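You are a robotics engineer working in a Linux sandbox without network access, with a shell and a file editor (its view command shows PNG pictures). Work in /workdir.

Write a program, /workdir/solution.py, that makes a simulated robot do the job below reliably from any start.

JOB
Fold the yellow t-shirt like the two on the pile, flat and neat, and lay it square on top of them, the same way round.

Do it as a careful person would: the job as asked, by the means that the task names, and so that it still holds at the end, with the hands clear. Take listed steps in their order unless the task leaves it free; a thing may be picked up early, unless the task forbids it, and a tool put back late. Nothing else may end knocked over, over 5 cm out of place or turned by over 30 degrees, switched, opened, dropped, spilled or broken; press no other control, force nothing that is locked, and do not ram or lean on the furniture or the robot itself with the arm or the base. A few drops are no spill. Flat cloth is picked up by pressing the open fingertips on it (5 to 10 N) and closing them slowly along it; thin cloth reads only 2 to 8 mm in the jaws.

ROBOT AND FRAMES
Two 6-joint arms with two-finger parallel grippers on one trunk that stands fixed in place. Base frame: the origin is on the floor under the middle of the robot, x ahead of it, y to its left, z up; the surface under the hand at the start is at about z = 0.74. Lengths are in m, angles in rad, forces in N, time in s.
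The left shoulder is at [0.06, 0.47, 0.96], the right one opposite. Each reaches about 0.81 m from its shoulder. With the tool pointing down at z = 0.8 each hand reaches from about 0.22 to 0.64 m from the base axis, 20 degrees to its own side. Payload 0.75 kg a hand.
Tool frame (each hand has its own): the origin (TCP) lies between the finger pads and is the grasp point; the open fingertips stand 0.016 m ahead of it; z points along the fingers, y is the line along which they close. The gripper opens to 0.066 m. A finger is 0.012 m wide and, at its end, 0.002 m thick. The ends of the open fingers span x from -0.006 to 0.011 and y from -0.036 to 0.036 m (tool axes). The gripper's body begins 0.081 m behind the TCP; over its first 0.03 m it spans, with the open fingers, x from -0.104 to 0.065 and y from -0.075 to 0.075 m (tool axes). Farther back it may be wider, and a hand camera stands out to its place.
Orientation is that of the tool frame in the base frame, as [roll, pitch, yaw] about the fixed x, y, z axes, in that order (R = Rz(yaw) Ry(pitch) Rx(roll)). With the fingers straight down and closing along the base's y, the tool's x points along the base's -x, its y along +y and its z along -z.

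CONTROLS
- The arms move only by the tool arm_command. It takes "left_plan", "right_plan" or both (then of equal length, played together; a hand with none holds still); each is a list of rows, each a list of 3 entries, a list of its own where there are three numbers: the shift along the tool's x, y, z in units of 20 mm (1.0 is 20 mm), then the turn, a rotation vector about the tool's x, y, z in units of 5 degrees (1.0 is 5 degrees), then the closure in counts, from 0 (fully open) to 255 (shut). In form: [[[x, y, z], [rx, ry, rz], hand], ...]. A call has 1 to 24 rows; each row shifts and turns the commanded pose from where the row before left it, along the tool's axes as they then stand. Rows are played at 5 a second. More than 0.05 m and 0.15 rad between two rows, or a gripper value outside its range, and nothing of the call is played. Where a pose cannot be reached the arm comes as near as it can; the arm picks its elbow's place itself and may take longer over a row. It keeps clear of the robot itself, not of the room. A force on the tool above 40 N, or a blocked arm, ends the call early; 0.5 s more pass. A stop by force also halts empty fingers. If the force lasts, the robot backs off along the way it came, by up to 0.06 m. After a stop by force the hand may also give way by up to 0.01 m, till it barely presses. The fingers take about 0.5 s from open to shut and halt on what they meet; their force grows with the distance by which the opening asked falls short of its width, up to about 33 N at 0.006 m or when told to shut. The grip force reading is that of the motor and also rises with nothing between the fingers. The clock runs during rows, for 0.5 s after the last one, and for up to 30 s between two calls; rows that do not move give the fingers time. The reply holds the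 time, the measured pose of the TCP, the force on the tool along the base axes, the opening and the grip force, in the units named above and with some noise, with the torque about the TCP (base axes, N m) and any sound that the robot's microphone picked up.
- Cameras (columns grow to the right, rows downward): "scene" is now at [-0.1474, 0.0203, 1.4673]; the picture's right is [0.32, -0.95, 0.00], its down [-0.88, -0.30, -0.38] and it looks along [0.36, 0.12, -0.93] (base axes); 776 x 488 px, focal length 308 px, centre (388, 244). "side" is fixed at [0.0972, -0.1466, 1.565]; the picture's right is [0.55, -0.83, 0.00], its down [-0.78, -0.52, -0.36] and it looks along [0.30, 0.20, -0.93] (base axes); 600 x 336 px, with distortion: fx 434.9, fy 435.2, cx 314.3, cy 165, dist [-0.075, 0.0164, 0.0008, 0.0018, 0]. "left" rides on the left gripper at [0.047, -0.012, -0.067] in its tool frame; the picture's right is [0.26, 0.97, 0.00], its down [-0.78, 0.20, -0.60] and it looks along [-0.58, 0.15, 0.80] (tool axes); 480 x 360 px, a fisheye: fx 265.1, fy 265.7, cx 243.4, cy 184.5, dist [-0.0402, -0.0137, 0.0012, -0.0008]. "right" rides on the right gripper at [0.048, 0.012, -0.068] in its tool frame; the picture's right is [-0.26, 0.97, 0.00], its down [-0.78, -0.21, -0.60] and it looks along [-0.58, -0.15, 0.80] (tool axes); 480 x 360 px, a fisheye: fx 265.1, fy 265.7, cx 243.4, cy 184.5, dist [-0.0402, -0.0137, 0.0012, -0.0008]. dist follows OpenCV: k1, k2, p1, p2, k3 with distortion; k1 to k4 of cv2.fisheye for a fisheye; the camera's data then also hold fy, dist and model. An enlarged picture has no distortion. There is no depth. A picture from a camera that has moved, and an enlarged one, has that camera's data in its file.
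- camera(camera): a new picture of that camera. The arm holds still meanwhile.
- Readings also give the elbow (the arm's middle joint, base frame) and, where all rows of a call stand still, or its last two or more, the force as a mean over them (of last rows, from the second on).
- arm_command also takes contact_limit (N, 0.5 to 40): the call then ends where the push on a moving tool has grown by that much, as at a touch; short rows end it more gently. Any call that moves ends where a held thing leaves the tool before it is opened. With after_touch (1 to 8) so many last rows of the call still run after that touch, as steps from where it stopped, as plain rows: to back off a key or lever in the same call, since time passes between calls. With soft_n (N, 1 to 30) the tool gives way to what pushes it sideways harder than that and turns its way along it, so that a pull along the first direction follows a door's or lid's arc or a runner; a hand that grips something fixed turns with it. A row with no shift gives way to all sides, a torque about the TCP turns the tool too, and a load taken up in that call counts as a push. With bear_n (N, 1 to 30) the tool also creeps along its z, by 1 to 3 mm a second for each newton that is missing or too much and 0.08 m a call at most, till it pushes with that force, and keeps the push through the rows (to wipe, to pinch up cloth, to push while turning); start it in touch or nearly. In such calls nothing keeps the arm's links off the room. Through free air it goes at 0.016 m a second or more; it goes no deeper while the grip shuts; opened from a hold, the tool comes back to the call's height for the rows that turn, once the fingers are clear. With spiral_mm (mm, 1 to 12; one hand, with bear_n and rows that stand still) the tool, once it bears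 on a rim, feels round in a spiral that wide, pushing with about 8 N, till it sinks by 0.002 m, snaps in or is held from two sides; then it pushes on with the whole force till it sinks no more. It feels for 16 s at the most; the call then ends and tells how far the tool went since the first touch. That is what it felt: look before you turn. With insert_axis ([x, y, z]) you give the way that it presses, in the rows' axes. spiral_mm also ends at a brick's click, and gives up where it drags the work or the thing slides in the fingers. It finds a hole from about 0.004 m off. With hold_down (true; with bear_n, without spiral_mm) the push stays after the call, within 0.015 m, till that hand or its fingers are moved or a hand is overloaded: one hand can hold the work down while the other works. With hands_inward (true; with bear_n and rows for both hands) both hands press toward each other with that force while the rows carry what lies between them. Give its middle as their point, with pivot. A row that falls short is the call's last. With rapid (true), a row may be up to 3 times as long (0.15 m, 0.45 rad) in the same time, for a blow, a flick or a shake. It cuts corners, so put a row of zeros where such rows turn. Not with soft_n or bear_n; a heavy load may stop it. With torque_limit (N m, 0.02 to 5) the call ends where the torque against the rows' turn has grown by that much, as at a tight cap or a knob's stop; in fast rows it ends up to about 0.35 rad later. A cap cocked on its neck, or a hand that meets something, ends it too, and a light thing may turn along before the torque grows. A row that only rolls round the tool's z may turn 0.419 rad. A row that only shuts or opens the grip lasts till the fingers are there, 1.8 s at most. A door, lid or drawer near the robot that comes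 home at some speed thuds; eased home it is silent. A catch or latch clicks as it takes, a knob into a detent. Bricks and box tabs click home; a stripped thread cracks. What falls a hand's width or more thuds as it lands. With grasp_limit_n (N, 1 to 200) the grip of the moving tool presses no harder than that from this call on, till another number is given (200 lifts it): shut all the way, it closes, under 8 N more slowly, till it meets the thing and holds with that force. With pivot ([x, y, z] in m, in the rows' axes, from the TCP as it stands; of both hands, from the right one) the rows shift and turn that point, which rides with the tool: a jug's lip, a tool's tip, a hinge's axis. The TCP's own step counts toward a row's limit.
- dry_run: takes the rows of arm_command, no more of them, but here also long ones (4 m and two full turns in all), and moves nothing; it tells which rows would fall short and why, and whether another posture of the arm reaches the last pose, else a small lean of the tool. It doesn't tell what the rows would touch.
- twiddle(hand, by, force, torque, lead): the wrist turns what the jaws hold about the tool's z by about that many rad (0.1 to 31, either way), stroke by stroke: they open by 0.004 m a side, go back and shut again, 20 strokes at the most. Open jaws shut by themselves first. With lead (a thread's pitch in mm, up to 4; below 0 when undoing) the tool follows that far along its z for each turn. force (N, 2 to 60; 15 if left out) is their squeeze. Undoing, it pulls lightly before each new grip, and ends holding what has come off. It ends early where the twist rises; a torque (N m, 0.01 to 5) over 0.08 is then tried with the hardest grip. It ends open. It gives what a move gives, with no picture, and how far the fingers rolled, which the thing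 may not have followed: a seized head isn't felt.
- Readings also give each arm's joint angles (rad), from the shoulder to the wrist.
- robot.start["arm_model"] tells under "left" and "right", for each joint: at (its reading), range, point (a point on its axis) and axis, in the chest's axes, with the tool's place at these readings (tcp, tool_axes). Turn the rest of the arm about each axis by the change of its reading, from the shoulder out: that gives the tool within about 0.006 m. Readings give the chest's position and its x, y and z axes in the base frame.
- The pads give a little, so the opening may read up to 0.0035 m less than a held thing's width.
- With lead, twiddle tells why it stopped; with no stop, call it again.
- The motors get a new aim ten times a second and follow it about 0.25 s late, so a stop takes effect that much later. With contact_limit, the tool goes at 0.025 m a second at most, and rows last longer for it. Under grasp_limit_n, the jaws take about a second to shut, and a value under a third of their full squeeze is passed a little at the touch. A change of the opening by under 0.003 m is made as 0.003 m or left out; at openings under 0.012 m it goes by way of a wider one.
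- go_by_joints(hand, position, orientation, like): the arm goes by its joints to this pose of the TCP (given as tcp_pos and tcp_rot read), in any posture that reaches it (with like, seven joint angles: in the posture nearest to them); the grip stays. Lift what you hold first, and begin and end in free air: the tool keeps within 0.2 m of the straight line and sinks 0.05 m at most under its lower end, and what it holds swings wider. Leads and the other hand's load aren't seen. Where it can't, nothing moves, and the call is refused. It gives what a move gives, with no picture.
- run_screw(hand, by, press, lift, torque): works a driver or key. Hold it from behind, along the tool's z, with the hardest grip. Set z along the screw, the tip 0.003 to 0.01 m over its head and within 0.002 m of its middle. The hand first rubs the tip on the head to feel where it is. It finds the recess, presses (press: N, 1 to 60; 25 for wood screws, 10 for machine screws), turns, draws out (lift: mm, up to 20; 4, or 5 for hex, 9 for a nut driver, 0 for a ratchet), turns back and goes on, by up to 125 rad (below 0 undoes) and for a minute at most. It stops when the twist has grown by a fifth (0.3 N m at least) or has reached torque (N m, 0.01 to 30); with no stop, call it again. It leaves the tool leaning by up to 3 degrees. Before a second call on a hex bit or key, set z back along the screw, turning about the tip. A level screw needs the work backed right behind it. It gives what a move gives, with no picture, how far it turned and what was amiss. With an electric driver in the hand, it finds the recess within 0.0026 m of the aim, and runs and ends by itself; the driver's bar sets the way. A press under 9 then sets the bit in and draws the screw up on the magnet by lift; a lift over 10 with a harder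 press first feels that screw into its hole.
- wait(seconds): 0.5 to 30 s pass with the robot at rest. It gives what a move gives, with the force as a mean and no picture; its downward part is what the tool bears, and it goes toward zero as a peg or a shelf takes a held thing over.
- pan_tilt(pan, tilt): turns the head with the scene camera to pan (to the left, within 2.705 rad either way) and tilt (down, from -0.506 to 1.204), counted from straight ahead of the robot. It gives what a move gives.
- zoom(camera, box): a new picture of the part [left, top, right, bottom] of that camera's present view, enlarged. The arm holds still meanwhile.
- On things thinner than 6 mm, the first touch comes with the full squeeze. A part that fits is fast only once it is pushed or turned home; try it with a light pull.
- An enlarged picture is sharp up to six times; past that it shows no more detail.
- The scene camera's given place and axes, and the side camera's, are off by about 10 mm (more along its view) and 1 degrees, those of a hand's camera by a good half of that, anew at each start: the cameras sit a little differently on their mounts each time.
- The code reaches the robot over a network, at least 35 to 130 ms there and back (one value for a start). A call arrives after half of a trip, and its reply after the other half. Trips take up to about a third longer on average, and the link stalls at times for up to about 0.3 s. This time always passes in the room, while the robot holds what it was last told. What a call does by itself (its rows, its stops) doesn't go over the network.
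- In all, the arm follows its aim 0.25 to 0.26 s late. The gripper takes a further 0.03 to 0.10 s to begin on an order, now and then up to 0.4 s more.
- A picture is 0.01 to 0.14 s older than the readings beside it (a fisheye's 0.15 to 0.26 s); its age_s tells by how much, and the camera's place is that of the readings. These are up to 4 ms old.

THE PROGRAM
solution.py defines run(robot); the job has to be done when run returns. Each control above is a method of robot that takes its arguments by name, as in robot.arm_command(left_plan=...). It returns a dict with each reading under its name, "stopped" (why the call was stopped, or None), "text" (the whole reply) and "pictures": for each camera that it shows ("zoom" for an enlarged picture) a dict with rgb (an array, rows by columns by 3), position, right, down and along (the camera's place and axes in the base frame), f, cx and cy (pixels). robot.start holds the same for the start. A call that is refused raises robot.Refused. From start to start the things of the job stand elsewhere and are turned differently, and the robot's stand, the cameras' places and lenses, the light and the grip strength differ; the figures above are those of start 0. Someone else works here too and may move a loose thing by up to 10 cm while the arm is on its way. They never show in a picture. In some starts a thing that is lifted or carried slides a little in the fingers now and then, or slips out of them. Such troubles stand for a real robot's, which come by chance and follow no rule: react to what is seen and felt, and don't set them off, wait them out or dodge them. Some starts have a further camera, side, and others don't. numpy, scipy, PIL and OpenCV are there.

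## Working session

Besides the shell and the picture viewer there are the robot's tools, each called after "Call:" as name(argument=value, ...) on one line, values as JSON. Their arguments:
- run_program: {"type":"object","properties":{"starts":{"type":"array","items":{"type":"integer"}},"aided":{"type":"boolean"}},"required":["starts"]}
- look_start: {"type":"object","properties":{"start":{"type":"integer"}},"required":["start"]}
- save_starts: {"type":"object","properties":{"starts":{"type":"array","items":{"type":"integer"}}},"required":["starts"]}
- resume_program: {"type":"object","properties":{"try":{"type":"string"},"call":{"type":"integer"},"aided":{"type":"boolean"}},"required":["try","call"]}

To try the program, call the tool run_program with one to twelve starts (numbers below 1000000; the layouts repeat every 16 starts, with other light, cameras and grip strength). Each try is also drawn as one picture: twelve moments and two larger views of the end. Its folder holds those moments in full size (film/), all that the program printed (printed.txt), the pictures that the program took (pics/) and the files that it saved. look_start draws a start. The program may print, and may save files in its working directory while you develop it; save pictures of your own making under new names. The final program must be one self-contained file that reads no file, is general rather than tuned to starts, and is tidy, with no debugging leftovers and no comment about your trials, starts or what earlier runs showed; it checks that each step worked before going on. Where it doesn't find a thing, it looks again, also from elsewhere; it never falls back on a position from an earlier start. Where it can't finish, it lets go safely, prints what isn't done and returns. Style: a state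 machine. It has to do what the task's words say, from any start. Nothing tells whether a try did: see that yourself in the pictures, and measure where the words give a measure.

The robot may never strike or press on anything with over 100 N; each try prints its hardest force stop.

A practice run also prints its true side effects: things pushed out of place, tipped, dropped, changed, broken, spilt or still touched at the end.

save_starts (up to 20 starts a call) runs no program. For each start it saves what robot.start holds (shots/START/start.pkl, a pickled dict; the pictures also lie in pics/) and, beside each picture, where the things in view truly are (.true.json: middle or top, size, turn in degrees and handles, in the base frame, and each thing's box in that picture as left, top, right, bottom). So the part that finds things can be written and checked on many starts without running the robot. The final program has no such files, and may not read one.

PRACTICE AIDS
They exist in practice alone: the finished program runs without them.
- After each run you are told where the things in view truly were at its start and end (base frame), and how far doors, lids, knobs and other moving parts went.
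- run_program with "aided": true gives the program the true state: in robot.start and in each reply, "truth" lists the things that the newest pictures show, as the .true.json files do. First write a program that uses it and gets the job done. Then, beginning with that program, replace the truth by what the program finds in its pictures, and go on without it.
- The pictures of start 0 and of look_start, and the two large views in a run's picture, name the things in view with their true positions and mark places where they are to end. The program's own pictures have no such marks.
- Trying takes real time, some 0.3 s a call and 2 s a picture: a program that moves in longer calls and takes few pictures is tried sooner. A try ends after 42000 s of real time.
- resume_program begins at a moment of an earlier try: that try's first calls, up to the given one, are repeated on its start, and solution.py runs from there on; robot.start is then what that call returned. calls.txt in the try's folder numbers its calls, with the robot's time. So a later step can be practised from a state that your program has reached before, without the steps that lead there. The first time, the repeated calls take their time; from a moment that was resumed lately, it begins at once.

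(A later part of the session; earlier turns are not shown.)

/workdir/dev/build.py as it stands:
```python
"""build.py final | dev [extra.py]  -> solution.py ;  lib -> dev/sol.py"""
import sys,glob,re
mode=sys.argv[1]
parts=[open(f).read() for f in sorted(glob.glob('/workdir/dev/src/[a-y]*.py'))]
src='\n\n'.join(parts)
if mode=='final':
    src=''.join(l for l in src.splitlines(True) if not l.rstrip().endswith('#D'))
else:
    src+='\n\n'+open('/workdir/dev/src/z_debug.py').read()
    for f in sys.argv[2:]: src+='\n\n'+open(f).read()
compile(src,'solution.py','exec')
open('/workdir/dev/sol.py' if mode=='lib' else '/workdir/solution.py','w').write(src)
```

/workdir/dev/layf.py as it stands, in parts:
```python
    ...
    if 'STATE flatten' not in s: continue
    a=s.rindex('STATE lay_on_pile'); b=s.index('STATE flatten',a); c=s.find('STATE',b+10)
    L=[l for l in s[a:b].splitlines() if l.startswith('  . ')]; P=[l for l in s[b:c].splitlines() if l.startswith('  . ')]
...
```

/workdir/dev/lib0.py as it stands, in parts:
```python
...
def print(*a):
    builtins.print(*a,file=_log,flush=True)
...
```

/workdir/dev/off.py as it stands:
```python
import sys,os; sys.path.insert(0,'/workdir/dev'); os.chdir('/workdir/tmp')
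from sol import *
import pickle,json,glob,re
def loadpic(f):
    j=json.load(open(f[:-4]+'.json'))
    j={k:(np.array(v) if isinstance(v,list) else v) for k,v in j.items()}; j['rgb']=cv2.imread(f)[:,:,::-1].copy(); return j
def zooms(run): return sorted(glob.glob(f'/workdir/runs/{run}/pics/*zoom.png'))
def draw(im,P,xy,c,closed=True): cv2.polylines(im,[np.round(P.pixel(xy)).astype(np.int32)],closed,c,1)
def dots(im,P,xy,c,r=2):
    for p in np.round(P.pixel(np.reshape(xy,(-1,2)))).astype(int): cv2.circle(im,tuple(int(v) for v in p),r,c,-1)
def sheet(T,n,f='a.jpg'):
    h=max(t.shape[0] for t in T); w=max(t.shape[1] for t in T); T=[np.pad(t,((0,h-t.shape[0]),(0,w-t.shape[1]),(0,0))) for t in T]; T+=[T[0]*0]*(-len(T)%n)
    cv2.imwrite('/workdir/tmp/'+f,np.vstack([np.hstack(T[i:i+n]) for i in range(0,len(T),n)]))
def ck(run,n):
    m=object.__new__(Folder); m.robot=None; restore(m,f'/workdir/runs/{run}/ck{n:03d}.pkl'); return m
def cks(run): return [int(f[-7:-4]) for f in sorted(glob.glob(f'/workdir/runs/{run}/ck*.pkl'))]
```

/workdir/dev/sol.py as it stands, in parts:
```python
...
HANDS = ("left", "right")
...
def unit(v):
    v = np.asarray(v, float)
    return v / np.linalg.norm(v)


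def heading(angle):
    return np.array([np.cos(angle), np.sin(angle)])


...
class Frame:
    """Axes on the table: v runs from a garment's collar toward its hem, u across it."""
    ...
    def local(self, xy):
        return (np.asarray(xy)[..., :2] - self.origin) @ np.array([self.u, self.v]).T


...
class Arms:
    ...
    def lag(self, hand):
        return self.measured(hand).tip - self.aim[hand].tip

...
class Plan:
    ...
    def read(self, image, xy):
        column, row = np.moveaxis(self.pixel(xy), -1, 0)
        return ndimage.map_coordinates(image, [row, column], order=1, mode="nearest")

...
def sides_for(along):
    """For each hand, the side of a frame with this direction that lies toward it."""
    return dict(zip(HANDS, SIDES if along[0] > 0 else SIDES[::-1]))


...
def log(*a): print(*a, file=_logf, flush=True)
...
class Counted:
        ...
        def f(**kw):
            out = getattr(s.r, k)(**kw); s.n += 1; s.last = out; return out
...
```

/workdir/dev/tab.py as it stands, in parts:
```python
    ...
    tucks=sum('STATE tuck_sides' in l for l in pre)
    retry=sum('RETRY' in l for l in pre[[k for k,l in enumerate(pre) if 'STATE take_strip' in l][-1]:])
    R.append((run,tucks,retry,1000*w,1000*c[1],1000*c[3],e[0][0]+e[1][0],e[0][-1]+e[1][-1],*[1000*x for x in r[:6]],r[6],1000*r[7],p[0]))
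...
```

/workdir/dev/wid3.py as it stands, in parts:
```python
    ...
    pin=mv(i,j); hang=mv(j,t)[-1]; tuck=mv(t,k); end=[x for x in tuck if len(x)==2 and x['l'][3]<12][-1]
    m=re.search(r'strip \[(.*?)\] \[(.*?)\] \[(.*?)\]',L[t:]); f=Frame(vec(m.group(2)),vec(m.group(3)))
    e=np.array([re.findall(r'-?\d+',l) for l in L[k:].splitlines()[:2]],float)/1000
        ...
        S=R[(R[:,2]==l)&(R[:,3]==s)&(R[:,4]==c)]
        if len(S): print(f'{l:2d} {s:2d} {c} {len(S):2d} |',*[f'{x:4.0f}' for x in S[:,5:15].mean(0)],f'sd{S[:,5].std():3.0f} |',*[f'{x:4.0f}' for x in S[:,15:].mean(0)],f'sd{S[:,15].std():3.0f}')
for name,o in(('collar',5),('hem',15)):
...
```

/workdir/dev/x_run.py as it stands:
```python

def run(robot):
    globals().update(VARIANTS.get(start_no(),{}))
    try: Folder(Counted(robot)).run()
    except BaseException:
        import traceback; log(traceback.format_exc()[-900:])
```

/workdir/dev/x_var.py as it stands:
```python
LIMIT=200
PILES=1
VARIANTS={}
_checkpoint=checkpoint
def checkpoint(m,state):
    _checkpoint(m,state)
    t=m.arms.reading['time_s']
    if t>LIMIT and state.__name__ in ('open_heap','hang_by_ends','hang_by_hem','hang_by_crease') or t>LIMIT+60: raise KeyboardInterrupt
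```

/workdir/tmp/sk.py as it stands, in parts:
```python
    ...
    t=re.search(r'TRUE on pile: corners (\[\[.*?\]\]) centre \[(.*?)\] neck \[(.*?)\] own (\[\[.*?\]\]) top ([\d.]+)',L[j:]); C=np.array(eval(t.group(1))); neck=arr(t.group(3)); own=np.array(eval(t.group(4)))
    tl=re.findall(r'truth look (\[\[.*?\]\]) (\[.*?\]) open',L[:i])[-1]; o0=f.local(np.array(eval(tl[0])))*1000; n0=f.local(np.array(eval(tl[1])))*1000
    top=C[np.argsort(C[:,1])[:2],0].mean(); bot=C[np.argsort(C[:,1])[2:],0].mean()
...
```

```bash
cd /workdir/dev; sed -n 40,70p mock.py
```

```text
        if s.print is not None: fill([at(s.print+.02*heading(a),s.h) for a in range(6)],(50,60,130))
        for h in HANDS:
            if s.o[h]<.001 and s.state=='survey': fill(s.tip(h)+s.R[h].apply([[0,0,0],[0,.04,-.07],[0,-.04,-.07]]),(40,40,40))
        return c
    def camera(s,camera): return s.reply(pictures={'scene':s.render(CAM)})
    def zoom(s,camera,box):
        k=min(776/(box[2]-box[0]),488/(box[3]-box[1])); return s.reply(pictures={'zoom':s.render(dict(CAM,f=308*k,cx=388+(388-(box[0]+box[2])/2)*k,cy=244+(244-(box[1]+box[3])/2)*k))})
def play(n):
    r=Mock(n); r.state=None; seq=[]
    def ck(m,state):
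        prev,new=r.state,state.__name__; r.state=m.state_name=new; seq.append(new); log('STATE',new,r.t)
        if new=='recover': raise KeyboardInterrupt
        if new=='tuck_sides': m.span=.35
            try: m.hang_by_collar(); m.park()
            except StepFailed as e: print('FAIL',e)
            raise KeyboardInterrupt
        if new=='slide_shirt':
            d=sliding_shift(m.wanted,m.shirt.outline,m.table,m.pile); print('  slide',d)
            if d is not None:
                r.poly=r.poly+.9*d
                if r.print is not None: r.print=r.print+.9*d
        if prev=='lay_open':
            f=Frame(m.spot.world([0,.06]),-m.spot.v); H=HALF.copy(); H[-1,1]=.27
            r.poly=f.world(shape(H,H)); r.print=None if MIRROR else f.world([0,.08])
        if prev=='hang_by_hem': r.poly=m.spot.world(shape(HALF,HALF)); r.print=m.spot.world([0,.08])
        if prev=='stretch_crease': r.f=m.spot; r.poly=r.f.world(shape(FOLD,FOLD)); r.print=r.f.world([0,.08])
        if new=='fetch_pile': r.home=r.pile; r.pile=r.pile+fetching_shift(m.table,m.pile); print('  shift',fetching_shift(m.table,m.pile))
        if prev=='lay_on_table': r.poly=m.spot.world([(-.09,.1),(.09,.1),(.095,-.1),(-.095,-.1)]); r.h=.016; r.print=m.spot.origin
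        if prev=='slide_packet': r.poly=m.spot.world([(-.09,.1),(.09,.1),(.095,-.1),(-.095,-.1)]); r.print=m.spot.origin
        if prev in('lay_on_pile','draw_on_pile'): B=Box(r.pile,[-1,0]).frame; r.poly=B.world([(-.09,.1),(.09,.1),(.095,-.1),(-.095,-.1)]); r.h=.05; r.print=r.pile.mean(0)
    push=Folder.push_pile
```

```bash
cd /workdir/dev; sed -i '53,55d' mock.py; sed -n 50,55p mock.py; timeout 500 python3 mock.py 10 7 2>&1 | tail -12 | cut -c1-300; python3 build.py dev x_par.py x_var.py x_run.py; head -3 ../solution.py
```

```text
        prev,new=r.state,state.__name__; r.state=m.state_name=new; seq.append(new); log('STATE',new,r.t)
        if new=='recover': raise KeyboardInterrupt
        if new=='tuck_sides': m.span=.35
        if new=='slide_shirt':
            d=sliding_shift(m.wanted,m.shirt.outline,m.table,m.pile); print('  slide',d)
            if d is not None:
open_heap failed: the shirt lies out of reach
  slide [-0.043  0.025]
The shirt lies folded on the pile.
10 t=172 reach 0.0001 gap -0.010 assess choose open_h spread lay_op assess hang_b stretc tuck_s check_ take_s lay_on check_ slide_ check_ draw_o flatte check_ finish {('pile', 'open_heap', 'right'): np.float64(0.001), ('gap', 'take_strip'): np.float64(0.01)} [0.66 0.07] [-0.82 -0.57]
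  shift [-0.039  0.227]
The shirt lies folded on the pile.
7 t=153 reach 0.0001 gap -0.001 lay_op assess hang_b stretc tuck_s check_ fetch_ check_ take_s lay_on flatte check_ finish return finish {('gap', 'take_strip'): np.float64(0.001), ('pile', 'return_pile', 'right'): np.float64(0.012)} [0.65 0.06] [-1.  0.]
"""Spread a crumpled t-shirt, fold it like the shirts on the pile and lay it on top of them.

The shirt is hung from two far ends till it falls open, and laid face up. Both hands then take it
```

Call:
run_program(starts=[10,26,42,58,74,90,106,122,23,39,17,33], aided=true)

```text
start 10: the program ran to its end; ended at 179 s after 121 calls; force stops 0; side effects: none; picture: runs/095_start10/film.png
truly, at the start (base frame, m): yellow t-shirt middle [0.506, -0.108, 0.763], its own corners (two of the hem, then the upper outer ends) [[0.456, -0.032, 0.742], [0.426, -0.118, 0.755], [0.444, -0.191, 0.751], [0.589, -0.039, 0.741]], the middle of its top edge [0.513, -0.22, 0.755], 24% lying open; folded blue t-shirt middle [0.356, -0.332, 0.77], turned -130.0 degrees; folded red t-shirt middle [0.365, -0.331, 0.75], turned -133.0 degrees
truly, at the end (base frame, m): yellow t-shirt middle [0.358, -0.316, 0.794], its own corners (two of the hem, then the upper outer ends) [[0.463, -0.31, 0.782], [0.374, -0.441, 0.795], [0.377, -0.345, 0.786], [0.359, -0.37, 0.8]], the middle of its top edge [0.422, -0.401, 0.782], 29% lying open; folded blue t-shirt middle [0.356, -0.332, 0.77], turned -130.0 degrees; folded red t-shirt middle [0.365, -0.331, 0.75], turned -133.0 degrees
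open_heap failed: the shirt lies out of reach
The shirt lies folded on the pile.

start 26: the program ran to its end; ended at 181 s after 127 calls; force stops 0; side effects: none; picture: runs/095_start26/film.png
truly, at the start (base frame, m): yellow t-shirt middle [0.506, -0.108, 0.763], its own corners (two of the hem, then the upper outer ends) [[0.456, -0.032, 0.742], [0.426, -0.118, 0.755], [0.444, -0.191, 0.751], [0.589, -0.039, 0.741]], the middle of its top edge [0.513, -0.22, 0.755], 24% lying open; folded blue t-shirt middle [0.356, -0.332, 0.77], turned -130.0 degrees; folded red t-shirt middle [0.365, -0.331, 0.75], turned -133.0 degrees
truly, at the end (base frame, m): yellow t-shirt middle [0.371, -0.328, 0.796], its own corners (two of the hem, then the upper outer ends) [[0.431, -0.391, 0.792], [0.348, -0.43, 0.792], [0.398, -0.355, 0.787], [0.426, -0.387, 0.797]], the middle of its top edge [0.406, -0.412, 0.784], 28% lying open; folded blue t-shirt middle [0.356, -0.332, 0.77], turned -130.0 degrees; folded red t-shirt middle [0.365, -0.331, 0.75], turned -133.0 degrees
open_heap failed: the shirt lies out of reach
The shirt lies folded on the pile.

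start 42: the program ran to its end; ended at 174 s after 116 calls; force stops 1, the hardest at 41 N; side effects: none; picture: runs/095_start42/film.png
truly, at the start (base frame, m): yellow t-shirt middle [0.506, -0.108, 0.763], its own corners (two of the hem, then the upper outer ends) [[0.456, -0.032, 0.742], [0.426, -0.118, 0.755], [0.444, -0.191, 0.751], [0.589, -0.039, 0.741]], the middle of its top edge [0.513, -0.22, 0.755], 24% lying open; folded blue t-shirt middle [0.356, -0.332, 0.77], turned -130.0 degrees; folded red t-shirt middle [0.365, -0.331, 0.75], turned -133.0 degrees
truly, at the end (base frame, m): yellow t-shirt middle [0.362, -0.312, 0.796], its own corners (two of the hem, then the upper outer ends) [[0.483, -0.298, 0.765], [0.382, -0.431, 0.797], [0.396, -0.322, 0.786], [0.355, -0.337, 0.791]], the middle of its top edge [0.446, -0.359, 0.786], 27% lying open; folded blue t-shirt middle [0.355, -0.33, 0.77], turned -131.0 degrees; folded red t-shirt middle [0.364, -0.33, 0.75], turned -133.0 degrees
open_heap failed: the shirt lies out of reach
Not done: the folded shirt does not lie square on the pile.

start 58: the program ran to its end; ended at 224 s after 150 calls; force stops 0; side effects: none; picture: runs/095_start58/film.png
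truly, at the start (base frame, m): yellow t-shirt middle [0.506, -0.108, 0.763], its own corners (two of the hem, then the upper outer ends) [[0.456, -0.032, 0.742], [0.426, -0.118, 0.755], [0.444, -0.191, 0.751], [0.589, -0.039, 0.741]], the middle of its top edge [0.513, -0.22, 0.755], 24% lying open; folded blue t-shirt middle [0.356, -0.332, 0.77], turned -130.0 degrees; folded red t-shirt middle [0.365, -0.331, 0.75], turned -133.0 degrees
truly, at the end (base frame, m): yellow t-shirt middle [0.377, -0.338, 0.795], its own corners (two of the hem, then the upper outer ends) [[0.471, -0.348, 0.78], [0.339, -0.447, 0.792], [0.405, -0.365, 0.786], [0.427, -0.391, 0.794]], the middle of its top edge [0.437, -0.411, 0.762], 31% lying open; folded blue t-shirt middle [0.356, -0.332, 0.77], turned -130.0 degrees; folded red t-shirt middle [0.365, -0.331, 0.75], turned -133.0 degrees
open_heap failed: the shirt lies out of reach
The shirt lies folded on the pile.

start 74: the program ran to its end; ended at 173 s after 121 calls; force stops 1, the hardest at 48 N; side effects: none; picture: runs/095_start74/film.png
truly, at the start (base frame, m): yellow t-shirt middle [0.506, -0.108, 0.763], its own corners (two of the hem, then the upper outer ends) [[0.456, -0.032, 0.742], [0.426, -0.118, 0.755], [0.444, -0.191, 0.751], [0.589, -0.039, 0.741]], the middle of its top edge [0.513, -0.22, 0.755], 24% lying open; folded blue t-shirt middle [0.356, -0.332, 0.77], turned -130.0 degrees; folded red t-shirt middle [0.365, -0.331, 0.75], turned -133.0 degrees
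truly, at the end (base frame, m): yellow t-shirt middle [0.355, -0.329, 0.793], its own corners (two of the hem, then the upper outer ends) [[0.475, -0.319, 0.785], [0.315, -0.444, 0.77], [0.381, -0.339, 0.785], [0.372, -0.384, 0.791]], the middle of its top edge [0.42, -0.416, 0.778], 31% lying open; folded blue t-shirt middle [0.356, -0.332, 0.77], turned -130.0 degrees; folded red t-shirt middle [0.365, -0.331, 0.75], turned -133.0 degrees
open_heap failed: the shirt lies out of reach
Not done: the folded shirt does not lie square on the pile.

start 90: the program ran to its end; ended at 216 s after 138 calls; force stops 0; side effects: none; picture: runs/095_start90/film.png
truly, at the start (base frame, m): yellow t-shirt middle [0.506, -0.108, 0.763], its own corners (two of the hem, then the upper outer ends) [[0.456, -0.032, 0.742], [0.426, -0.118, 0.755], [0.444, -0.191, 0.751], [0.589, -0.039, 0.741]], the middle of its top edge [0.513, -0.22, 0.755], 24% lying open; folded blue t-shirt middle [0.356, -0.332, 0.77], turned -130.0 degrees; folded red t-shirt middle [0.365, -0.331, 0.75], turned -133.0 degrees
truly, at the end (base frame, m): yellow t-shirt middle [0.367, -0.321, 0.794], its own corners (two of the hem, then the upper outer ends) [[0.475, -0.317, 0.791], [0.392, -0.429, 0.785], [0.402, -0.33, 0.791], [0.395, -0.362, 0.795]], the middle of its top edge [0.433, -0.4, 0.78], 28% lying open; folded blue t-shirt middle [0.356, -0.332, 0.77], turned -130.0 degrees; folded red t-shirt middle [0.365, -0.331, 0.75], turned -133.0 degrees
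open_heap failed: the shirt lies out of reach
The shirt lies folded on the pile.

start 106: the program ran to its end; ended at 196 s after 132 calls; force stops 0; side effects: none; picture: runs/095_start106/film.png
truly, at the start (base frame, m): yellow t-shirt middle [0.506, -0.108, 0.763], its own corners (two of the hem, then the upper outer ends) [[0.456, -0.032, 0.742], [0.426, -0.118, 0.755], [0.444, -0.191, 0.751], [0.589, -0.039, 0.741]], the middle of its top edge [0.513, -0.22, 0.755], 24% lying open; folded blue t-shirt middle [0.356, -0.332, 0.77], turned -130.0 degrees; folded red t-shirt middle [0.365, -0.331, 0.75], turned -133.0 degrees
truly, at the end (base frame, m): yellow t-shirt middle [0.355, -0.327, 0.795], its own corners (two of the hem, then the upper outer ends) [[0.431, -0.362, 0.798], [0.342, -0.443, 0.775], [0.36, -0.367, 0.795], [0.398, -0.377, 0.788]], the middle of its top edge [0.409, -0.416, 0.788], 29% lying open; folded blue t-shirt middle [0.356, -0.332, 0.77], turned -130.0 degrees; folded red t-shirt middle [0.365, -0.331, 0.75], turned -133.0 degrees
open_heap failed: the shirt lies out of reach
The shirt lies folded on the pile.

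start 122: the program ran to its end; ended at 233 s after 152 calls; force stops 0; side effects: none; picture: runs/095_start122/film.png
truly, at the start (base frame, m): yellow t-shirt middle [0.506, -0.108, 0.763], its own corners (two of the hem, then the upper outer ends) [[0.456, -0.032, 0.742], [0.426, -0.118, 0.755], [0.444, -0.191, 0.751], [0.589, -0.039, 0.741]], the middle of its top edge [0.513, -0.22, 0.755], 24% lying open; folded blue t-shirt middle [0.356, -0.332, 0.77], turned -130.0 degrees; folded red t-shirt middle [0.365, -0.331, 0.75], turned -133.0 degrees
truly, at the end (base frame, m): yellow t-shirt middle [0.631, -0.055, 0.751], its own corners (two of the hem, then the upper outer ends) [[0.718, -0.041, 0.743], [0.762, -0.236, 0.755], [0.649, -0.191, 0.748], [0.503, 0.116, 0.737]], the middle of its top edge [0.574, 0.033, 0.742], 40% lying open; folded blue t-shirt middle [0.356, -0.332, 0.77], turned -130.0 degrees; folded red t-shirt middle [0.365, -0.331, 0.75], turned -133.0 degrees
open_heap failed: the shirt lies out of reach
hang_by_hem failed: the right hand cannot reach [ 0.768 -0.138  1.151]

start 23: the program ran to its end; ended at 138 s after 87 calls; force stops 0; side effects: none; picture: runs/095_start23/film.png
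truly, at the start (base frame, m): yellow t-shirt middle [0.396, -0.179, 0.763], its own corners (two of the hem, then the upper outer ends) [[0.31, -0.211, 0.742], [0.388, -0.259, 0.755], [0.463, -0.259, 0.752], [0.348, -0.083, 0.741]], the middle of its top edge [0.507, -0.198, 0.755], 24% lying open; folded blue t-shirt middle [0.415, -0.45, 0.77], turned -96.0 degrees; folded red t-shirt middle [0.42, -0.445, 0.75], turned -99.0 degrees
truly, at the end (base frame, m): yellow t-shirt middle [0.43, -0.46, 0.794], its own corners (two of the hem, then the upper outer ends) [[0.485, -0.389, 0.792], [0.504, -0.49, 0.786], [0.498, -0.452, 0.787], [0.489, -0.473, 0.805]], the middle of its top edge [0.524, -0.488, 0.773], 30% lying open; folded blue t-shirt middle [0.423, -0.462, 0.77], turned -91.0 degrees; folded red t-shirt middle [0.428, -0.461, 0.75], turned -92.0 degrees
The shirt lies folded on the pile.

start 39: the program ran to its end; ended at 141 s after 96 calls; force stops 1, the hardest at 48 N; side effects: none; picture: runs/095_start39/film.png
truly, at the start (base frame, m): yellow t-shirt middle [0.396, -0.179, 0.763], its own corners (two of the hem, then the upper outer ends) [[0.31, -0.211, 0.742], [0.388, -0.259, 0.755], [0.463, -0.259, 0.752], [0.348, -0.083, 0.741]], the middle of its top edge [0.507, -0.198, 0.755], 24% lying open; folded blue t-shirt middle [0.415, -0.45, 0.77], turned -96.0 degrees; folded red t-shirt middle [0.42, -0.445, 0.75], turned -99.0 degrees
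truly, at the end (base frame, m): yellow t-shirt middle [0.419, -0.452, 0.795], its own corners (two of the hem, then the upper outer ends) [[0.456, -0.429, 0.79], [0.473, -0.483, 0.79], [0.463, -0.438, 0.785], [0.486, -0.456, 0.788]], the middle of its top edge [0.523, -0.469, 0.778], 31% lying open; folded blue t-shirt middle [0.42, -0.457, 0.77], turned -91.0 degrees; folded red t-shirt middle [0.424, -0.457, 0.75], turned -93.0 degrees
The shirt lies folded on the pile.

start 17: the program ran to its end; ended at 148 s after 99 calls; force stops 0; side effects: none; picture: runs/095_start17/film.png
truly, at the start (base frame, m): yellow t-shirt middle [0.421, -0.038, 0.763], its own corners (two of the hem, then the upper outer ends) [[0.33, -0.032, 0.742], [0.38, -0.108, 0.755], [0.449, -0.139, 0.752], [0.416, 0.069, 0.741]], the middle of its top edge [0.514, -0.101, 0.755], 23% lying open; folded blue t-shirt middle [0.505, -0.319, 0.77], turned -74.0 degrees; folded red t-shirt middle [0.509, -0.309, 0.75], turned -77.0 degrees
truly, at the end (base frame, m): yellow t-shirt middle [0.508, -0.335, 0.798], its own corners (two of the hem, then the upper outer ends) [[0.586, -0.295, 0.79], [0.566, -0.347, 0.8], [0.577, -0.33, 0.795], [0.519, -0.381, 0.804]], the middle of its top edge [0.597, -0.3, 0.788], 25% lying open; folded blue t-shirt middle [0.508, -0.325, 0.77], turned -77.0 degrees; folded red t-shirt middle [0.513, -0.319, 0.75], turned -77.0 degrees
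Not done: the shirt on the pile is not folded neatly.

start 33: the program ran to its end; ended at 186 s after 126 calls; force stops 1, the hardest at 40 N; side effects: none; picture: runs/095_start33/film.png
truly, at the start (base frame, m): yellow t-shirt middle [0.421, -0.038, 0.763], its own corners (two of the hem, then the upper outer ends) [[0.33, -0.032, 0.742], [0.38, -0.108, 0.755], [0.449, -0.139, 0.752], [0.416, 0.069, 0.741]], the middle of its top edge [0.514, -0.102, 0.755], 23% lying open; folded blue t-shirt middle [0.505, -0.319, 0.77], turned -74.0 degrees; folded red t-shirt middle [0.509, -0.309, 0.75], turned -77.0 degrees
truly, at the end (base frame, m): yellow t-shirt middle [0.49, -0.331, 0.797], its own corners (two of the hem, then the upper outer ends) [[0.56, -0.283, 0.782], [0.563, -0.301, 0.799], [0.489, -0.311, 0.793], [0.492, -0.353, 0.805]], the middle of its top edge [0.596, -0.319, 0.801], 27% lying open; folded blue t-shirt middle [0.508, -0.323, 0.77], turned -78.0 degrees; folded red t-shirt middle [0.512, -0.317, 0.75], turned -78.0 degrees
The shirt lies folded on the pile.
```

```bash
cd /workdir; for s in 10 26 42 58 74 90 106 122 23 39 17 33; do echo == $s $(grep STATE runs/095_start$s/log.txt | awk '{print substr($2,1,12)}' | grep -v assess | tr '\n' ' '); grep "   extra\|strip \[\|packet \[\|TRUE\|result\|   print \|   way" runs/095_start$s/log.txt | cut -c1-200; done; python3 - <<'EOF'
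import cv2,numpy as np,glob
cols=[]
for s in (10,26,42,58,74,90,106):
    g=lambda t:sorted(glob.glob(f'/workdir/runs/095_start{s}/v*_{t}.jpg'))
    fs=g('check_strip')[-1:]+g('check_packet')[:1]+g('check_packet')[-1:]+g('check_pile')
    cols.append(np.vstack([cv2.resize(cv2.imread(f),(280,280)) for f in fs]))
cv2.imwrite('/workdir/tmp/a.jpg',np.hstack(cols))
EOF
```

```text
== 10 survey choose_openi open_heap slide_shirt choose_openi open_heap spread lay_open hang_by_crea stretch_crea tuck_sides check_strip take_strip lay_on_table check_packet slide_packet check_packet slide_packet check_packet draw_on_pile flatten check_pile finish
   way None []
   way None []
   extra [-0.008 -0.01 ] 0.02213809798524302
   strip [0.149 0.38 ] [0.654 0.087] [-0.819 -0.574] ends 0.015 0.391
   packet [0.171 0.177] [-0.251  0.002] [-0.848 -0.53 ] spot [ 0.52 -0.14] [-0.819 -0.574]
   packet [0.171 0.165] [ 0.008 -0.217] [-0.749  0.663] spot [ 0.53 -0.48] [-0.749  0.663]
   packet [0.17  0.167] [-0.003 -0.245] [-0.766  0.643] spot [ 0.53  -0.481] [-0.749  0.663]
   TRUE on pile: corners [[-80.0, 96.0], [62.0, 92.0], [72.0, -89.0], [-91.0, -85.0]] centre [-14.   9.] neck [ 10. -95.] own [[-86.0, -68.0], [72.0, -84.0], [-4.0, -24.0], [27.0, -27.0]] top 0.815 pi
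   result size [0.007 0.009] low [-0.014 -0.004] high [-0.007  0.006] turn -5.0 out 0.006
   print 0.9570628500311139
== 26 survey choose_openi open_heap slide_shirt choose_openi open_heap spread lay_open hang_by_crea stretch_crea tuck_sides check_strip take_strip lay_on_table check_packet slide_packet check_packet slide_packet check_packet draw_on_pile flatten check_pile finish
   way None []
   way None []
   extra [-0.011 -0.011] 0.014353010465177451
   strip [0.148 0.378] [0.675 0.094] [-0.814 -0.581] ends 0.022 0.394
   packet [0.207 0.204] [-0.253 -0.017] [-0.53  -0.848] spot [ 0.52 -0.14] [-0.819 -0.574]
   packet [0.2   0.191] [-0.01  -0.211] [-0.719  0.695] spot [ 0.53  -0.482] [-0.737  0.676]
   packet [0.198 0.194] [-0.005 -0.244] [-0.755  0.656] spot [ 0.532 -0.481] [-0.743  0.669]
   TRUE on pile: corners [[20.0, 100.0], [101.0, -49.0], [-94.0, -105.0], [-104.0, 33.0]] centre [-13.  -9.] neck [ 29. -90.] own [[-3.0, -95.0], [80.0, -57.0], [-9.0, -47.0], [-3.0, -89.0]] top 0.819
   result size [0.022 0.022] low [-0.015 -0.021] high [0.006 0.001] turn -32.0 out 0.005
   print 0.920339883165162
== 42 survey choose_openi open_heap slide_shirt choose_openi open_heap spread lay_open hang_by_crea stretch_crea tuck_sides check_strip take_strip lay_on_table check_packet slide_packet check_packet draw_on_pile flatten check_pile finish
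   way None []
   way None []
   extra [-0.011 -0.011] 0.014353010465177451
   strip [0.15  0.375] [0.68  0.096] [-0.824 -0.566] ends 0.025 0.392
   packet [0.2   0.186] [-0.249  0.006] [-0.917 -0.399] spot [ 0.52 -0.14] [-0.819 -0.574]
   packet [0.206 0.178] [ 0.01  -0.228] [-0.766  0.643] spot [ 0.53  -0.482] [-0.743  0.669]
   TRUE on pile: corners [[58.0, 88.0], [85.0, -82.0], [-106.0, -79.0], [-68.0, 85.0]] centre [-18.   7.] neck [-38. -88.] own [[-108.0, -76.0], [59.0, -87.0], [-33.0, -26.0], [5.0, -5.0]] top 0.819 p
   result size [0.018 0.004] low [-0.025 -0.003] high [-0.007  0.   ] turn -9.0 out 0.006
   print 0.8302083333333334
== 58 survey choose_openi open_heap slide_shirt choose_openi open_heap spread lay_open hang_by_crea stretch_crea tuck_sides check_strip take_strip lay_on_table check_packet slide_packet check_packet slide_packet check_packet draw_on_pile flatten check_pile finish
   way None []
   way None []
   extra [-0.008 -0.01 ] 0.02213809798524302
   strip [0.156 0.377] [0.652 0.093] [-0.804 -0.595] ends 0.013 0.381
   packet [0.182 0.193] [-0.255 -0.01 ] [-0.701 -0.713] spot [ 0.52 -0.14] [-0.819 -0.574]
   packet [0.184 0.179] [ 0.011 -0.214] [-0.824  0.566] spot [ 0.53  -0.484] [-0.743  0.669]
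   packet [0.185 0.179] [ 0.    -0.245] [-0.783  0.623] spot [ 0.53  -0.484] [-0.743  0.669]
   TRUE on pile: corners [[-86.0, 54.0], [52.0, 84.0], [76.0, -112.0], [-101.0, -112.0]] centre [ -9. -20.] neck [   8. -113.] own [[-62.0, -98.0], [99.0, -61.0], [-6.0, -59.0], [-0.0, -92.0]] top 0.8
   result size [0.022 0.01 ] low [-0.014 -0.015] high [ 0.008 -0.005] turn 4.0 out 0.012
   print 0.9421699078812692
== 74 survey choose_openi open_heap slide_shirt choose_openi open_heap spread lay_open hang_by_crea stretch_crea tuck_sides check_strip take_strip lay_on_table check_packet slide_packet check_packet slide_packet check_packet draw_on_pile flatten check_pile finish
   way None []
   way None []
   extra [-0.011 -0.011] 0.014353010465177451
   strip [0.153 0.377] [0.668 0.087] [-0.819 -0.574] ends 0.017 0.387
   packet [0.19  0.181] [-0.253 -0.011] [-0.857 -0.515] spot [ 0.52 -0.14] [-0.819 -0.574]
   packet [0.19 0.17] [ 0.014 -0.22 ] [-0.755  0.656] spot [ 0.53  -0.482] [-0.743  0.669]
   packet [0.191 0.171] [-0.002 -0.25 ] [-0.731  0.682] spot [ 0.53  -0.482] [-0.743  0.669]
   TRUE on pile: corners [[55.0, 107.0], [85.0, -93.0], [-68.0, -101.0], [-78.0, 78.0]] centre [-2.  3.] neck [  23. -103.] own [[-86.0, -83.0], [112.0, -41.0], [-11.0, -24.0], [30.0, -46.0]] top 0.81
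   result size [0.026 0.015] low [-0.005 -0.007] high [0.021 0.008] turn -2.0 out 0.011
   print 1.0149156939040207
== 90 survey choose_openi open_heap slide_shirt choose_openi open_heap spread lay_open hang_by_crea stretch_crea tuck_sides check_strip take_strip lay_on_table check_packet slide_packet check_packet slide_packet check_packet draw_on_pile flatten check_pile finish
   way None []
   way None []
   extra [-0.008 -0.01 ] 0.02213809798524302
   strip [0.151 0.377] [0.662 0.097] [-0.814 -0.581] ends 0.018 0.388
   packet [0.171 0.181] [-0.244 -0.022] [-0.772 -0.636] spot [ 0.52 -0.14] [-0.819 -0.574]
   packet [0.177 0.168] [ 0.009 -0.217] [-0.76   0.649] spot [ 0.528 -0.482] [-0.743  0.669]
   packet [0.177 0.168] [-0.001 -0.247] [-0.76   0.649] spot [ 0.528 -0.482] [-0.743  0.669]
   TRUE on pile: corners [[-77.0, 89.0], [56.0, 87.0], [63.0, -102.0], [-107.0, -79.0]] centre [-15.  -1.] neck [   3. -103.] own [[-88.0, -82.0], [51.0, -90.0], [-31.0, -34.0], [-2.0, -49.0]] top 0.8
   result size [0.009 0.011] low [-0.02  -0.011] high [-0.01 -0.  ] turn 9.0 out 0.011
   print 0.8269454123112658
== 106 survey choose_openi open_heap slide_shirt choose_openi open_heap spread lay_open hang_by_crea stretch_crea tuck_sides check_strip take_strip lay_on_table check_packet slide_packet check_packet slide_packet check_packet draw_on_pile flatten check_pile finish
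   way None []
   way None []
   extra [-0.008 -0.01 ] 0.02213809798524302
   strip [0.157 0.383] [0.656 0.086] [-0.824 -0.566] ends 0.014 0.392
   packet [0.179 0.183] [-0.25  -0.007] [-0.793 -0.609] spot [ 0.52 -0.14] [-0.819 -0.574]
   packet [0.188 0.168] [ 0.011 -0.21 ] [-0.783  0.623] spot [ 0.528 -0.481] [-0.749  0.663]
   packet [0.195 0.166] [-0.005 -0.243] [-0.649  0.76 ] spot [ 0.527 -0.482] [-0.743  0.669]
   TRUE on pile: corners [[57.0, 104.0], [99.0, -75.0], [-72.0, -98.0], [-82.0, 81.0]] centre [-3.  4.] neck [ 30. -95.] own [[-25.0, -77.0], [94.0, -61.0], [24.0, -26.0], [7.0, -61.0]] top 0.817 pile
   result size [0.015 0.006] low [-0.004  0.001] high [0.011 0.008] turn -4.0 out 0.008
   print 0.9697661152310325
== 122 survey choose_openi open_heap slide_shirt choose_openi open_heap spread lay_open hang_by_crea stretch_crea drop_crease hang_by_ends spread lay_open hang_by_hem recover release choose_openi open_heap spread lay_open choose_openi open_heap
   way None []
   way None []
   way None []
   way None []
== 23 survey choose_openi open_heap spread lay_open hang_by_crea stretch_crea tuck_sides check_strip fetch_pile check_strip take_strip lay_on_pile flatten check_pile finish return_pile finish
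   way None []
   extra [ 0.003 -0.005] 0.05680099946816475
   strip [0.157 0.373] [0.659 0.059] [-0.999 -0.052] ends 0.019 0.385
   strip [0.157 0.374] [0.66  0.059] [-0.999 -0.052] ends 0.019 0.386
   TRUE on pile: corners [[-73.0, 84.0], [76.0, 84.0], [82.0, -112.0], [-84.0, -86.0]] centre [-3. -6.] neck [  24. -102.] own [[-74.0, -59.0], [27.0, -81.0], [-12.0, -75.0], [9.0, -66.0]] top 0.819 p
   result size [0.019 0.01 ] low [-0.016 -0.009] high [0.003 0.   ] turn -4.0 out 0.009
   print 1.3358208955223883
   TRUE on pile: corners [[-74.0, 83.0], [76.0, 85.0], [82.0, -111.0], [-84.0, -87.0]] centre [-2. -7.] neck [  24. -101.] own [[-74.0, -61.0], [27.0, -81.0], [-11.0, -75.0], [10.0, -66.0]] top 0.819 
== 39 survey choose_openi open_heap spread lay_open hang_by_crea stretch_crea tuck_sides check_strip fetch_pile check_strip take_strip lay_on_pile flatten check_pile finish return_pile finish
   way None []
   extra [ 0.003 -0.005] 0.05680099946816475
   strip [0.166 0.368] [0.663 0.061] [-0.999 -0.035] ends 0.017 0.380
   strip [0.167 0.369] [0.663 0.061] [-0.999 -0.035] ends 0.017 0.379
   TRUE on pile: corners [[-74.0, 87.0], [72.0, 93.0], [84.0, -98.0], [-93.0, -87.0]] centre [-5.  2.] neck [   9. -103.] own [[-29.0, -36.0], [25.0, -53.0], [-20.0, -43.0], [-2.0, -66.0]] top 0.825 p
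   result size [0.014 0.003] low [-0.01   0.001] high [0.004 0.004] turn -4.0 out 0.011
   print 1.1925233644859814
   TRUE on pile: corners [[72.0, 93.0], [84.0, -98.0], [-93.0, -88.0], [-76.0, 86.0]] centre [-5.  1.] neck [  10. -103.] own [[-29.0, -36.0], [25.0, -53.0], [-20.0, -43.0], [-2.0, -66.0]] top 0.824 p
== 17 survey choose_openi open_heap spread lay_open hang_by_crea stretch_crea tuck_sides check_strip fetch_pile check_strip take_strip lay_on_pile flatten check_pile finish return_pile finish
   way None []
   extra [ 0.001 -0.006] 0.05161891025735599
   strip [0.153 0.388] [0.659 0.048] [-1.     0.026] ends 0.011 0.392
   strip [0.153 0.387] [0.66  0.048] [-1.     0.026] ends 0.011 0.393
   result size [0.002 0.011] low [ 0.013 -0.011] high [0.015 0.   ] turn -7.0 out 0.014
   print 1.1310924369747897
   TRUE on pile: corners [[-73.0, 73.0], [68.0, 91.0], [99.0, -50.0], [-54.0, -107.0]] centre [10.  2.] neck [ -4. -92.] own [[-12.0, -83.0], [34.0, -52.0], [20.0, -66.0], [57.0, 2.0]] top 0.826 pile 
== 33 survey choose_openi open_heap spread lay_open hang_by_crea stretch_crea tuck_sides check_strip fetch_pile check_strip take_strip lay_on_pile flatten check_pile finish return_pile finish
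   way None []
   extra [-0.    -0.007] 0.04640758490293384
   strip [0.168 0.395] [0.672 0.035] [-0.999  0.044] ends 0.013 0.405
   strip [0.169 0.395] [0.671 0.036] [-0.999  0.044] ends 0.012 0.405
   result size [-0.001  0.021] low [ 0.003 -0.005] high [0.002 0.016] turn -4.0 out 0.009
   print 1.2167164179104477
   TRUE on pile: corners [[-76.0, 95.0], [89.0, 98.0], [94.0, -43.0], [-80.0, -79.0]] centre [ 4. 19.] neck [ 14. -87.] own [[-28.0, -59.0], [-10.0, -58.0], [-16.0, 16.0], [26.0, 22.0]] top 0.828 pile
```

View /workdir/tmp/a.jpg

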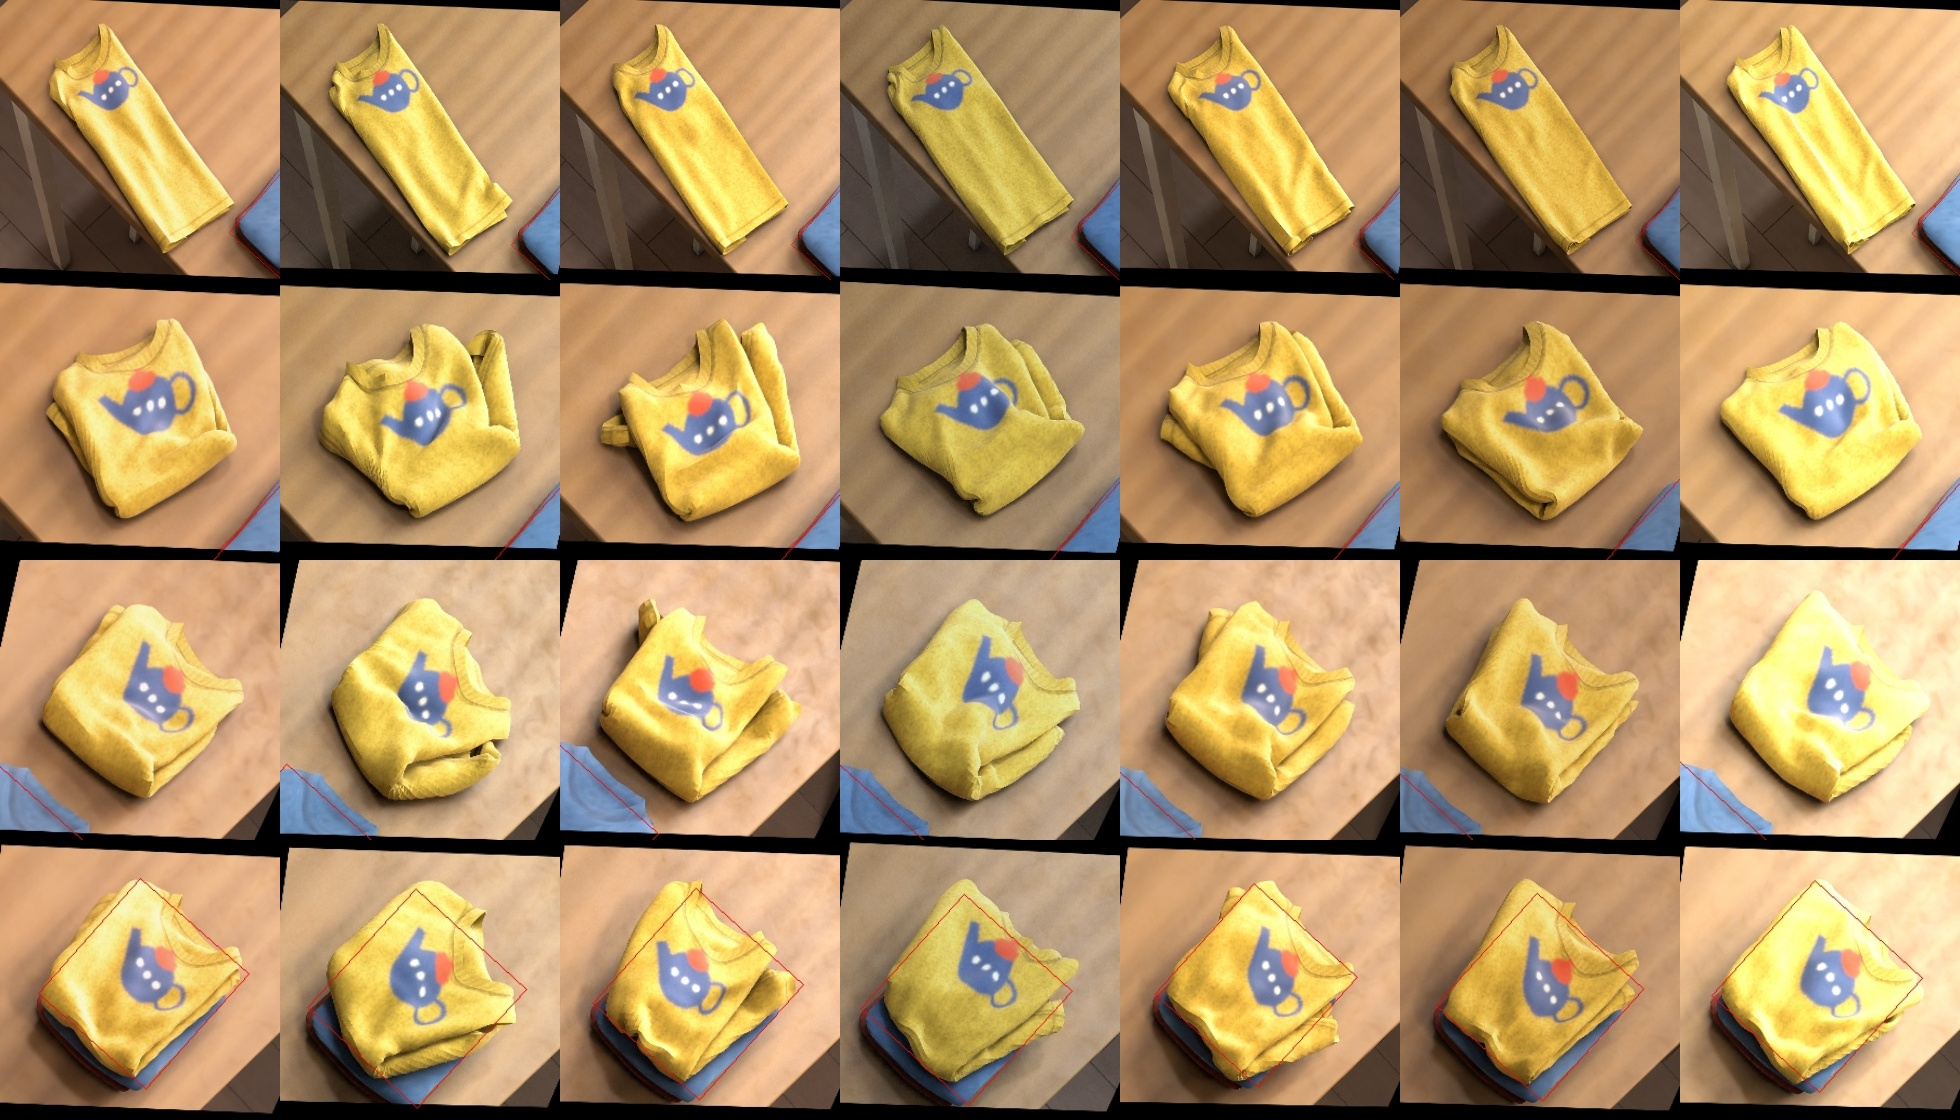

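```bash
cd /workdir/dev; cat > shear.py <<'EOF'
import re,glob,numpy as np
from sol import *
vec=lambda s:np.array(s.split(),float)
R=[]
for d in sorted(glob.glob('/workdir/runs/0[7-9]*_*')):
    try: L=open(d+'/log.txt').read()
    except OSError: continue
    i=L.rfind('STATE take_strip'); j=L.find('STATE lay_on',i)
    if i<0 or j<0: continue
    st=re.findall(r'strip \[(.*?)\] \[(.*?)\] \[(.*?)\]',L[:i])
    if not st: continue
    size,o,v=map(vec,st[-1]); f=Frame(o,v); sd=sides_for(f.v)
    P={h:(vec(a),vec(b),vec(c)) for h,a,b,c in re.findall(r'(left|right) meet \[(.*?)\] place \[.*?\] cost \S+ fingers \[(.*?)\] y \[(.*?)\]',L[i:j])}
    tips={}
    for l in L[i:j].splitlines():
        for h,p,oo in re.findall(r'([lr]):\[([^\]]*)\] lag.*? o=([\d.]+)',l): tips[h]=(vec(p),float(oo))
    T=re.findall(r'truth look (\[\[.*?\]\]) (\[.*?\]) open \S+ top (\S+)',L[j:]); T0=re.findall(r'truth look (\[\[.*?\]\]) (\[.*?\]) open',L[:i])
    if not T or not T0: continue
    own,neck=np.array(eval(T[0][0])),np.array(eval(T[0][1])); own0,neck0=np.array(eval(T0[-1][0])),np.array(eval(T0[-1][1]))
    m=re.search(r'packet \[.*?spot \[(.*?)\] \[(.*?)\]',L[j:]) if L[j:].startswith('STATE lay_on_table') else None
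    if m: g=Frame(vec(m.group(1)),vec(m.group(2)))
    else:
        b=re.search(r'pile \[([^\]]*)\] (\S+)\n',L[j:])
        if not b: continue
        g=Frame(eval('['+b.group(1)+']')[:2],-heading(np.radians(float(b.group(2))+90)))
    s=sd['right']
    tw=[unit(P[h][1][:2])@f.v for h in HANDS]; dv=[f.local(tips[h[0]][0])[1] for h in HANDS]
    hem=s*(g.local(own[:2])[:,0].mean()-f.local(own0[:2])[:,0].mean()); nk=s*(g.local(neck)[0]-f.local(neck0)[0])
    R.append([int(d[14:17]),int(d.split('start')[1]),int(d.split('start')[1])%16,1000*size[0],100*tw[0],100*tw[1],1000*(dv[1]-dv[0]),10*tips['l'][1],10*tips['r'][1],1000*hem,1000*nk,1000*(hem-nk)])
R=np.array(R); R=R[np.argsort(R[:,2],kind='stable')]
print('run start lay   w  twL  twR  dv  thL  thR  hem neck shear')
for r in R: print(*[f'{x:4.0f}' for x in r])
for S in (R,R[R[:,2]!=10]):
  for y in (9,10,11): print(y,S[:,y].mean().round(),S[:,y].std().round(),'twist',np.corrcoef(S[:,y],S[:,5]-S[:,4])[0,1].round(2),'dv',np.corrcoef(S[:,y],S[:,6])[0,1].round(2),'thick',np.corrcoef(S[:,y],S[:,8]-S[:,7])[0,1].round(2))
EOF
python3 shear.py; cd ..; python3 - <<'EOF'
import cv2,numpy as np,glob
rows=[]
for s in (17,33,23,39):
    g=lambda t:sorted(glob.glob(f'/workdir/runs/095_start{s}/v*_{t}.jpg'))
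    fs=g('check_strip')[-1:]+g('packet')+g('over')+g('laid')+g('check_pile')
    rows.append(np.hstack([cv2.resize(cv2.imread(f),(370,340)) for f in fs]))
cv2.imwrite('/workdir/tmp/a.jpg',np.vstack(rows))
EOF
```

```text
run start lay   w  twL  twR  dv  thL  thR  hem neck shear
  82  288    0  165   -0   -0    3   58   61   13   -4   16
  89  320    0  165   -0   -0   -2   65   63    1   18  -17
  81  273    1  163   -0  -15    1   61   64 -163 -135  -28
  82  289    1  157    0   -0    2   60   53 -140 -141    2
  95   17    1  153    0   -8   -2   56   62 -137 -121  -16
  95   33    1  169    0  -56   -4   38   50 -154 -105  -50
  81  275    3  142   -0    0    5   63   53  -21  -31   11
  82  291    3  150    0   -0    4   67   67   -2  -14   12
  81  276    4  158   -0    0    5   67   61   -7  -22   15
  81  277    5  165   -0   -0    5   68   64   22   -6   28
  82  293    5  170   -0   -7    7   43   62   33   12   21
  81  278    6  166    0   -0    0   66   54    4  -16   20
  81  279    7  179    0    0    0   63   74    9   21  -13
  82  295    7  162    0    0   -4   58   59    9   13   -4
  89  279    7  170   -0    0    2   59   67    1   23  -23
  95   23    7  157   -0    0   -1   68   61  -16   13  -30
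  95   39    7  167   -0    0    1   65   53   -2    2   -4
  81  281    9  154    0   -0    3   60   60   26  -12   38
  82  297    9  149    0   -0    1   66   59    7  -10   17
  89   10   10  171   -0   -8    6   60   60  -16   23  -38
  94   26   10  189    0  -57    1   59   59   -3    9  -12
  94   42   10  188   -0  -30    2   53   53   -2    9  -10
  94   58   10  173   -0  -43   -4   55   60   -1   -7    6
  94   74   10  180   -0  -56   -2   65   56    1  -10   12
  95   10   10  149    0  -30    2   61   75   -8    1   -9
  95  106   10  157   -0  -29    0   53   57    2   -2    3
  95   26   10  148   15  -56   -2   63   59   15  -14   29
  95   42   10  150   -0  -56    3   72   58  -24  -22   -2
  95   58   10  156   -0  -43    0   60   62    3  -10   13
  95   74   10  153    0  -56    1   62   56   -5    9  -14
  95   90   10  151    0  -56   -0   61   54    6    7   -1
  81  283   11  151   -0    0    3   67   64   -6   -6    0
  82  299   11  155   -0    0    1   64   58   -1    1   -1
  81  284   12  154    0   -0    1   58   60   14   -2   15
  89  316   12  143   -0    0   -2   66   61   30    2   28
  81  285   13  151    0   -0    1   66   78   11  -11   21
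  89  317   13  158   -0   -0   -2   57   57  -17  -10   -7
  82  286   14  158    0   -0    0   63   66   10    6    3
9 -13.0 48.0 twist 0.1 dv 0.21 thick -0.09
10 -14.0 40.0 twist 0.05 dv 0.14 thick -0.02
11 1.0 19.0 twist 0.15 dv 0.21 thick -0.18
9 -18.0 57.0 twist 0.62 dv 0.32 thick -0.1
10 -21.0 47.0 twist 0.51 dv 0.15 thick -0.03
11 2.0 21.0 twist 0.57 dv 0.55 thick -0.21
```

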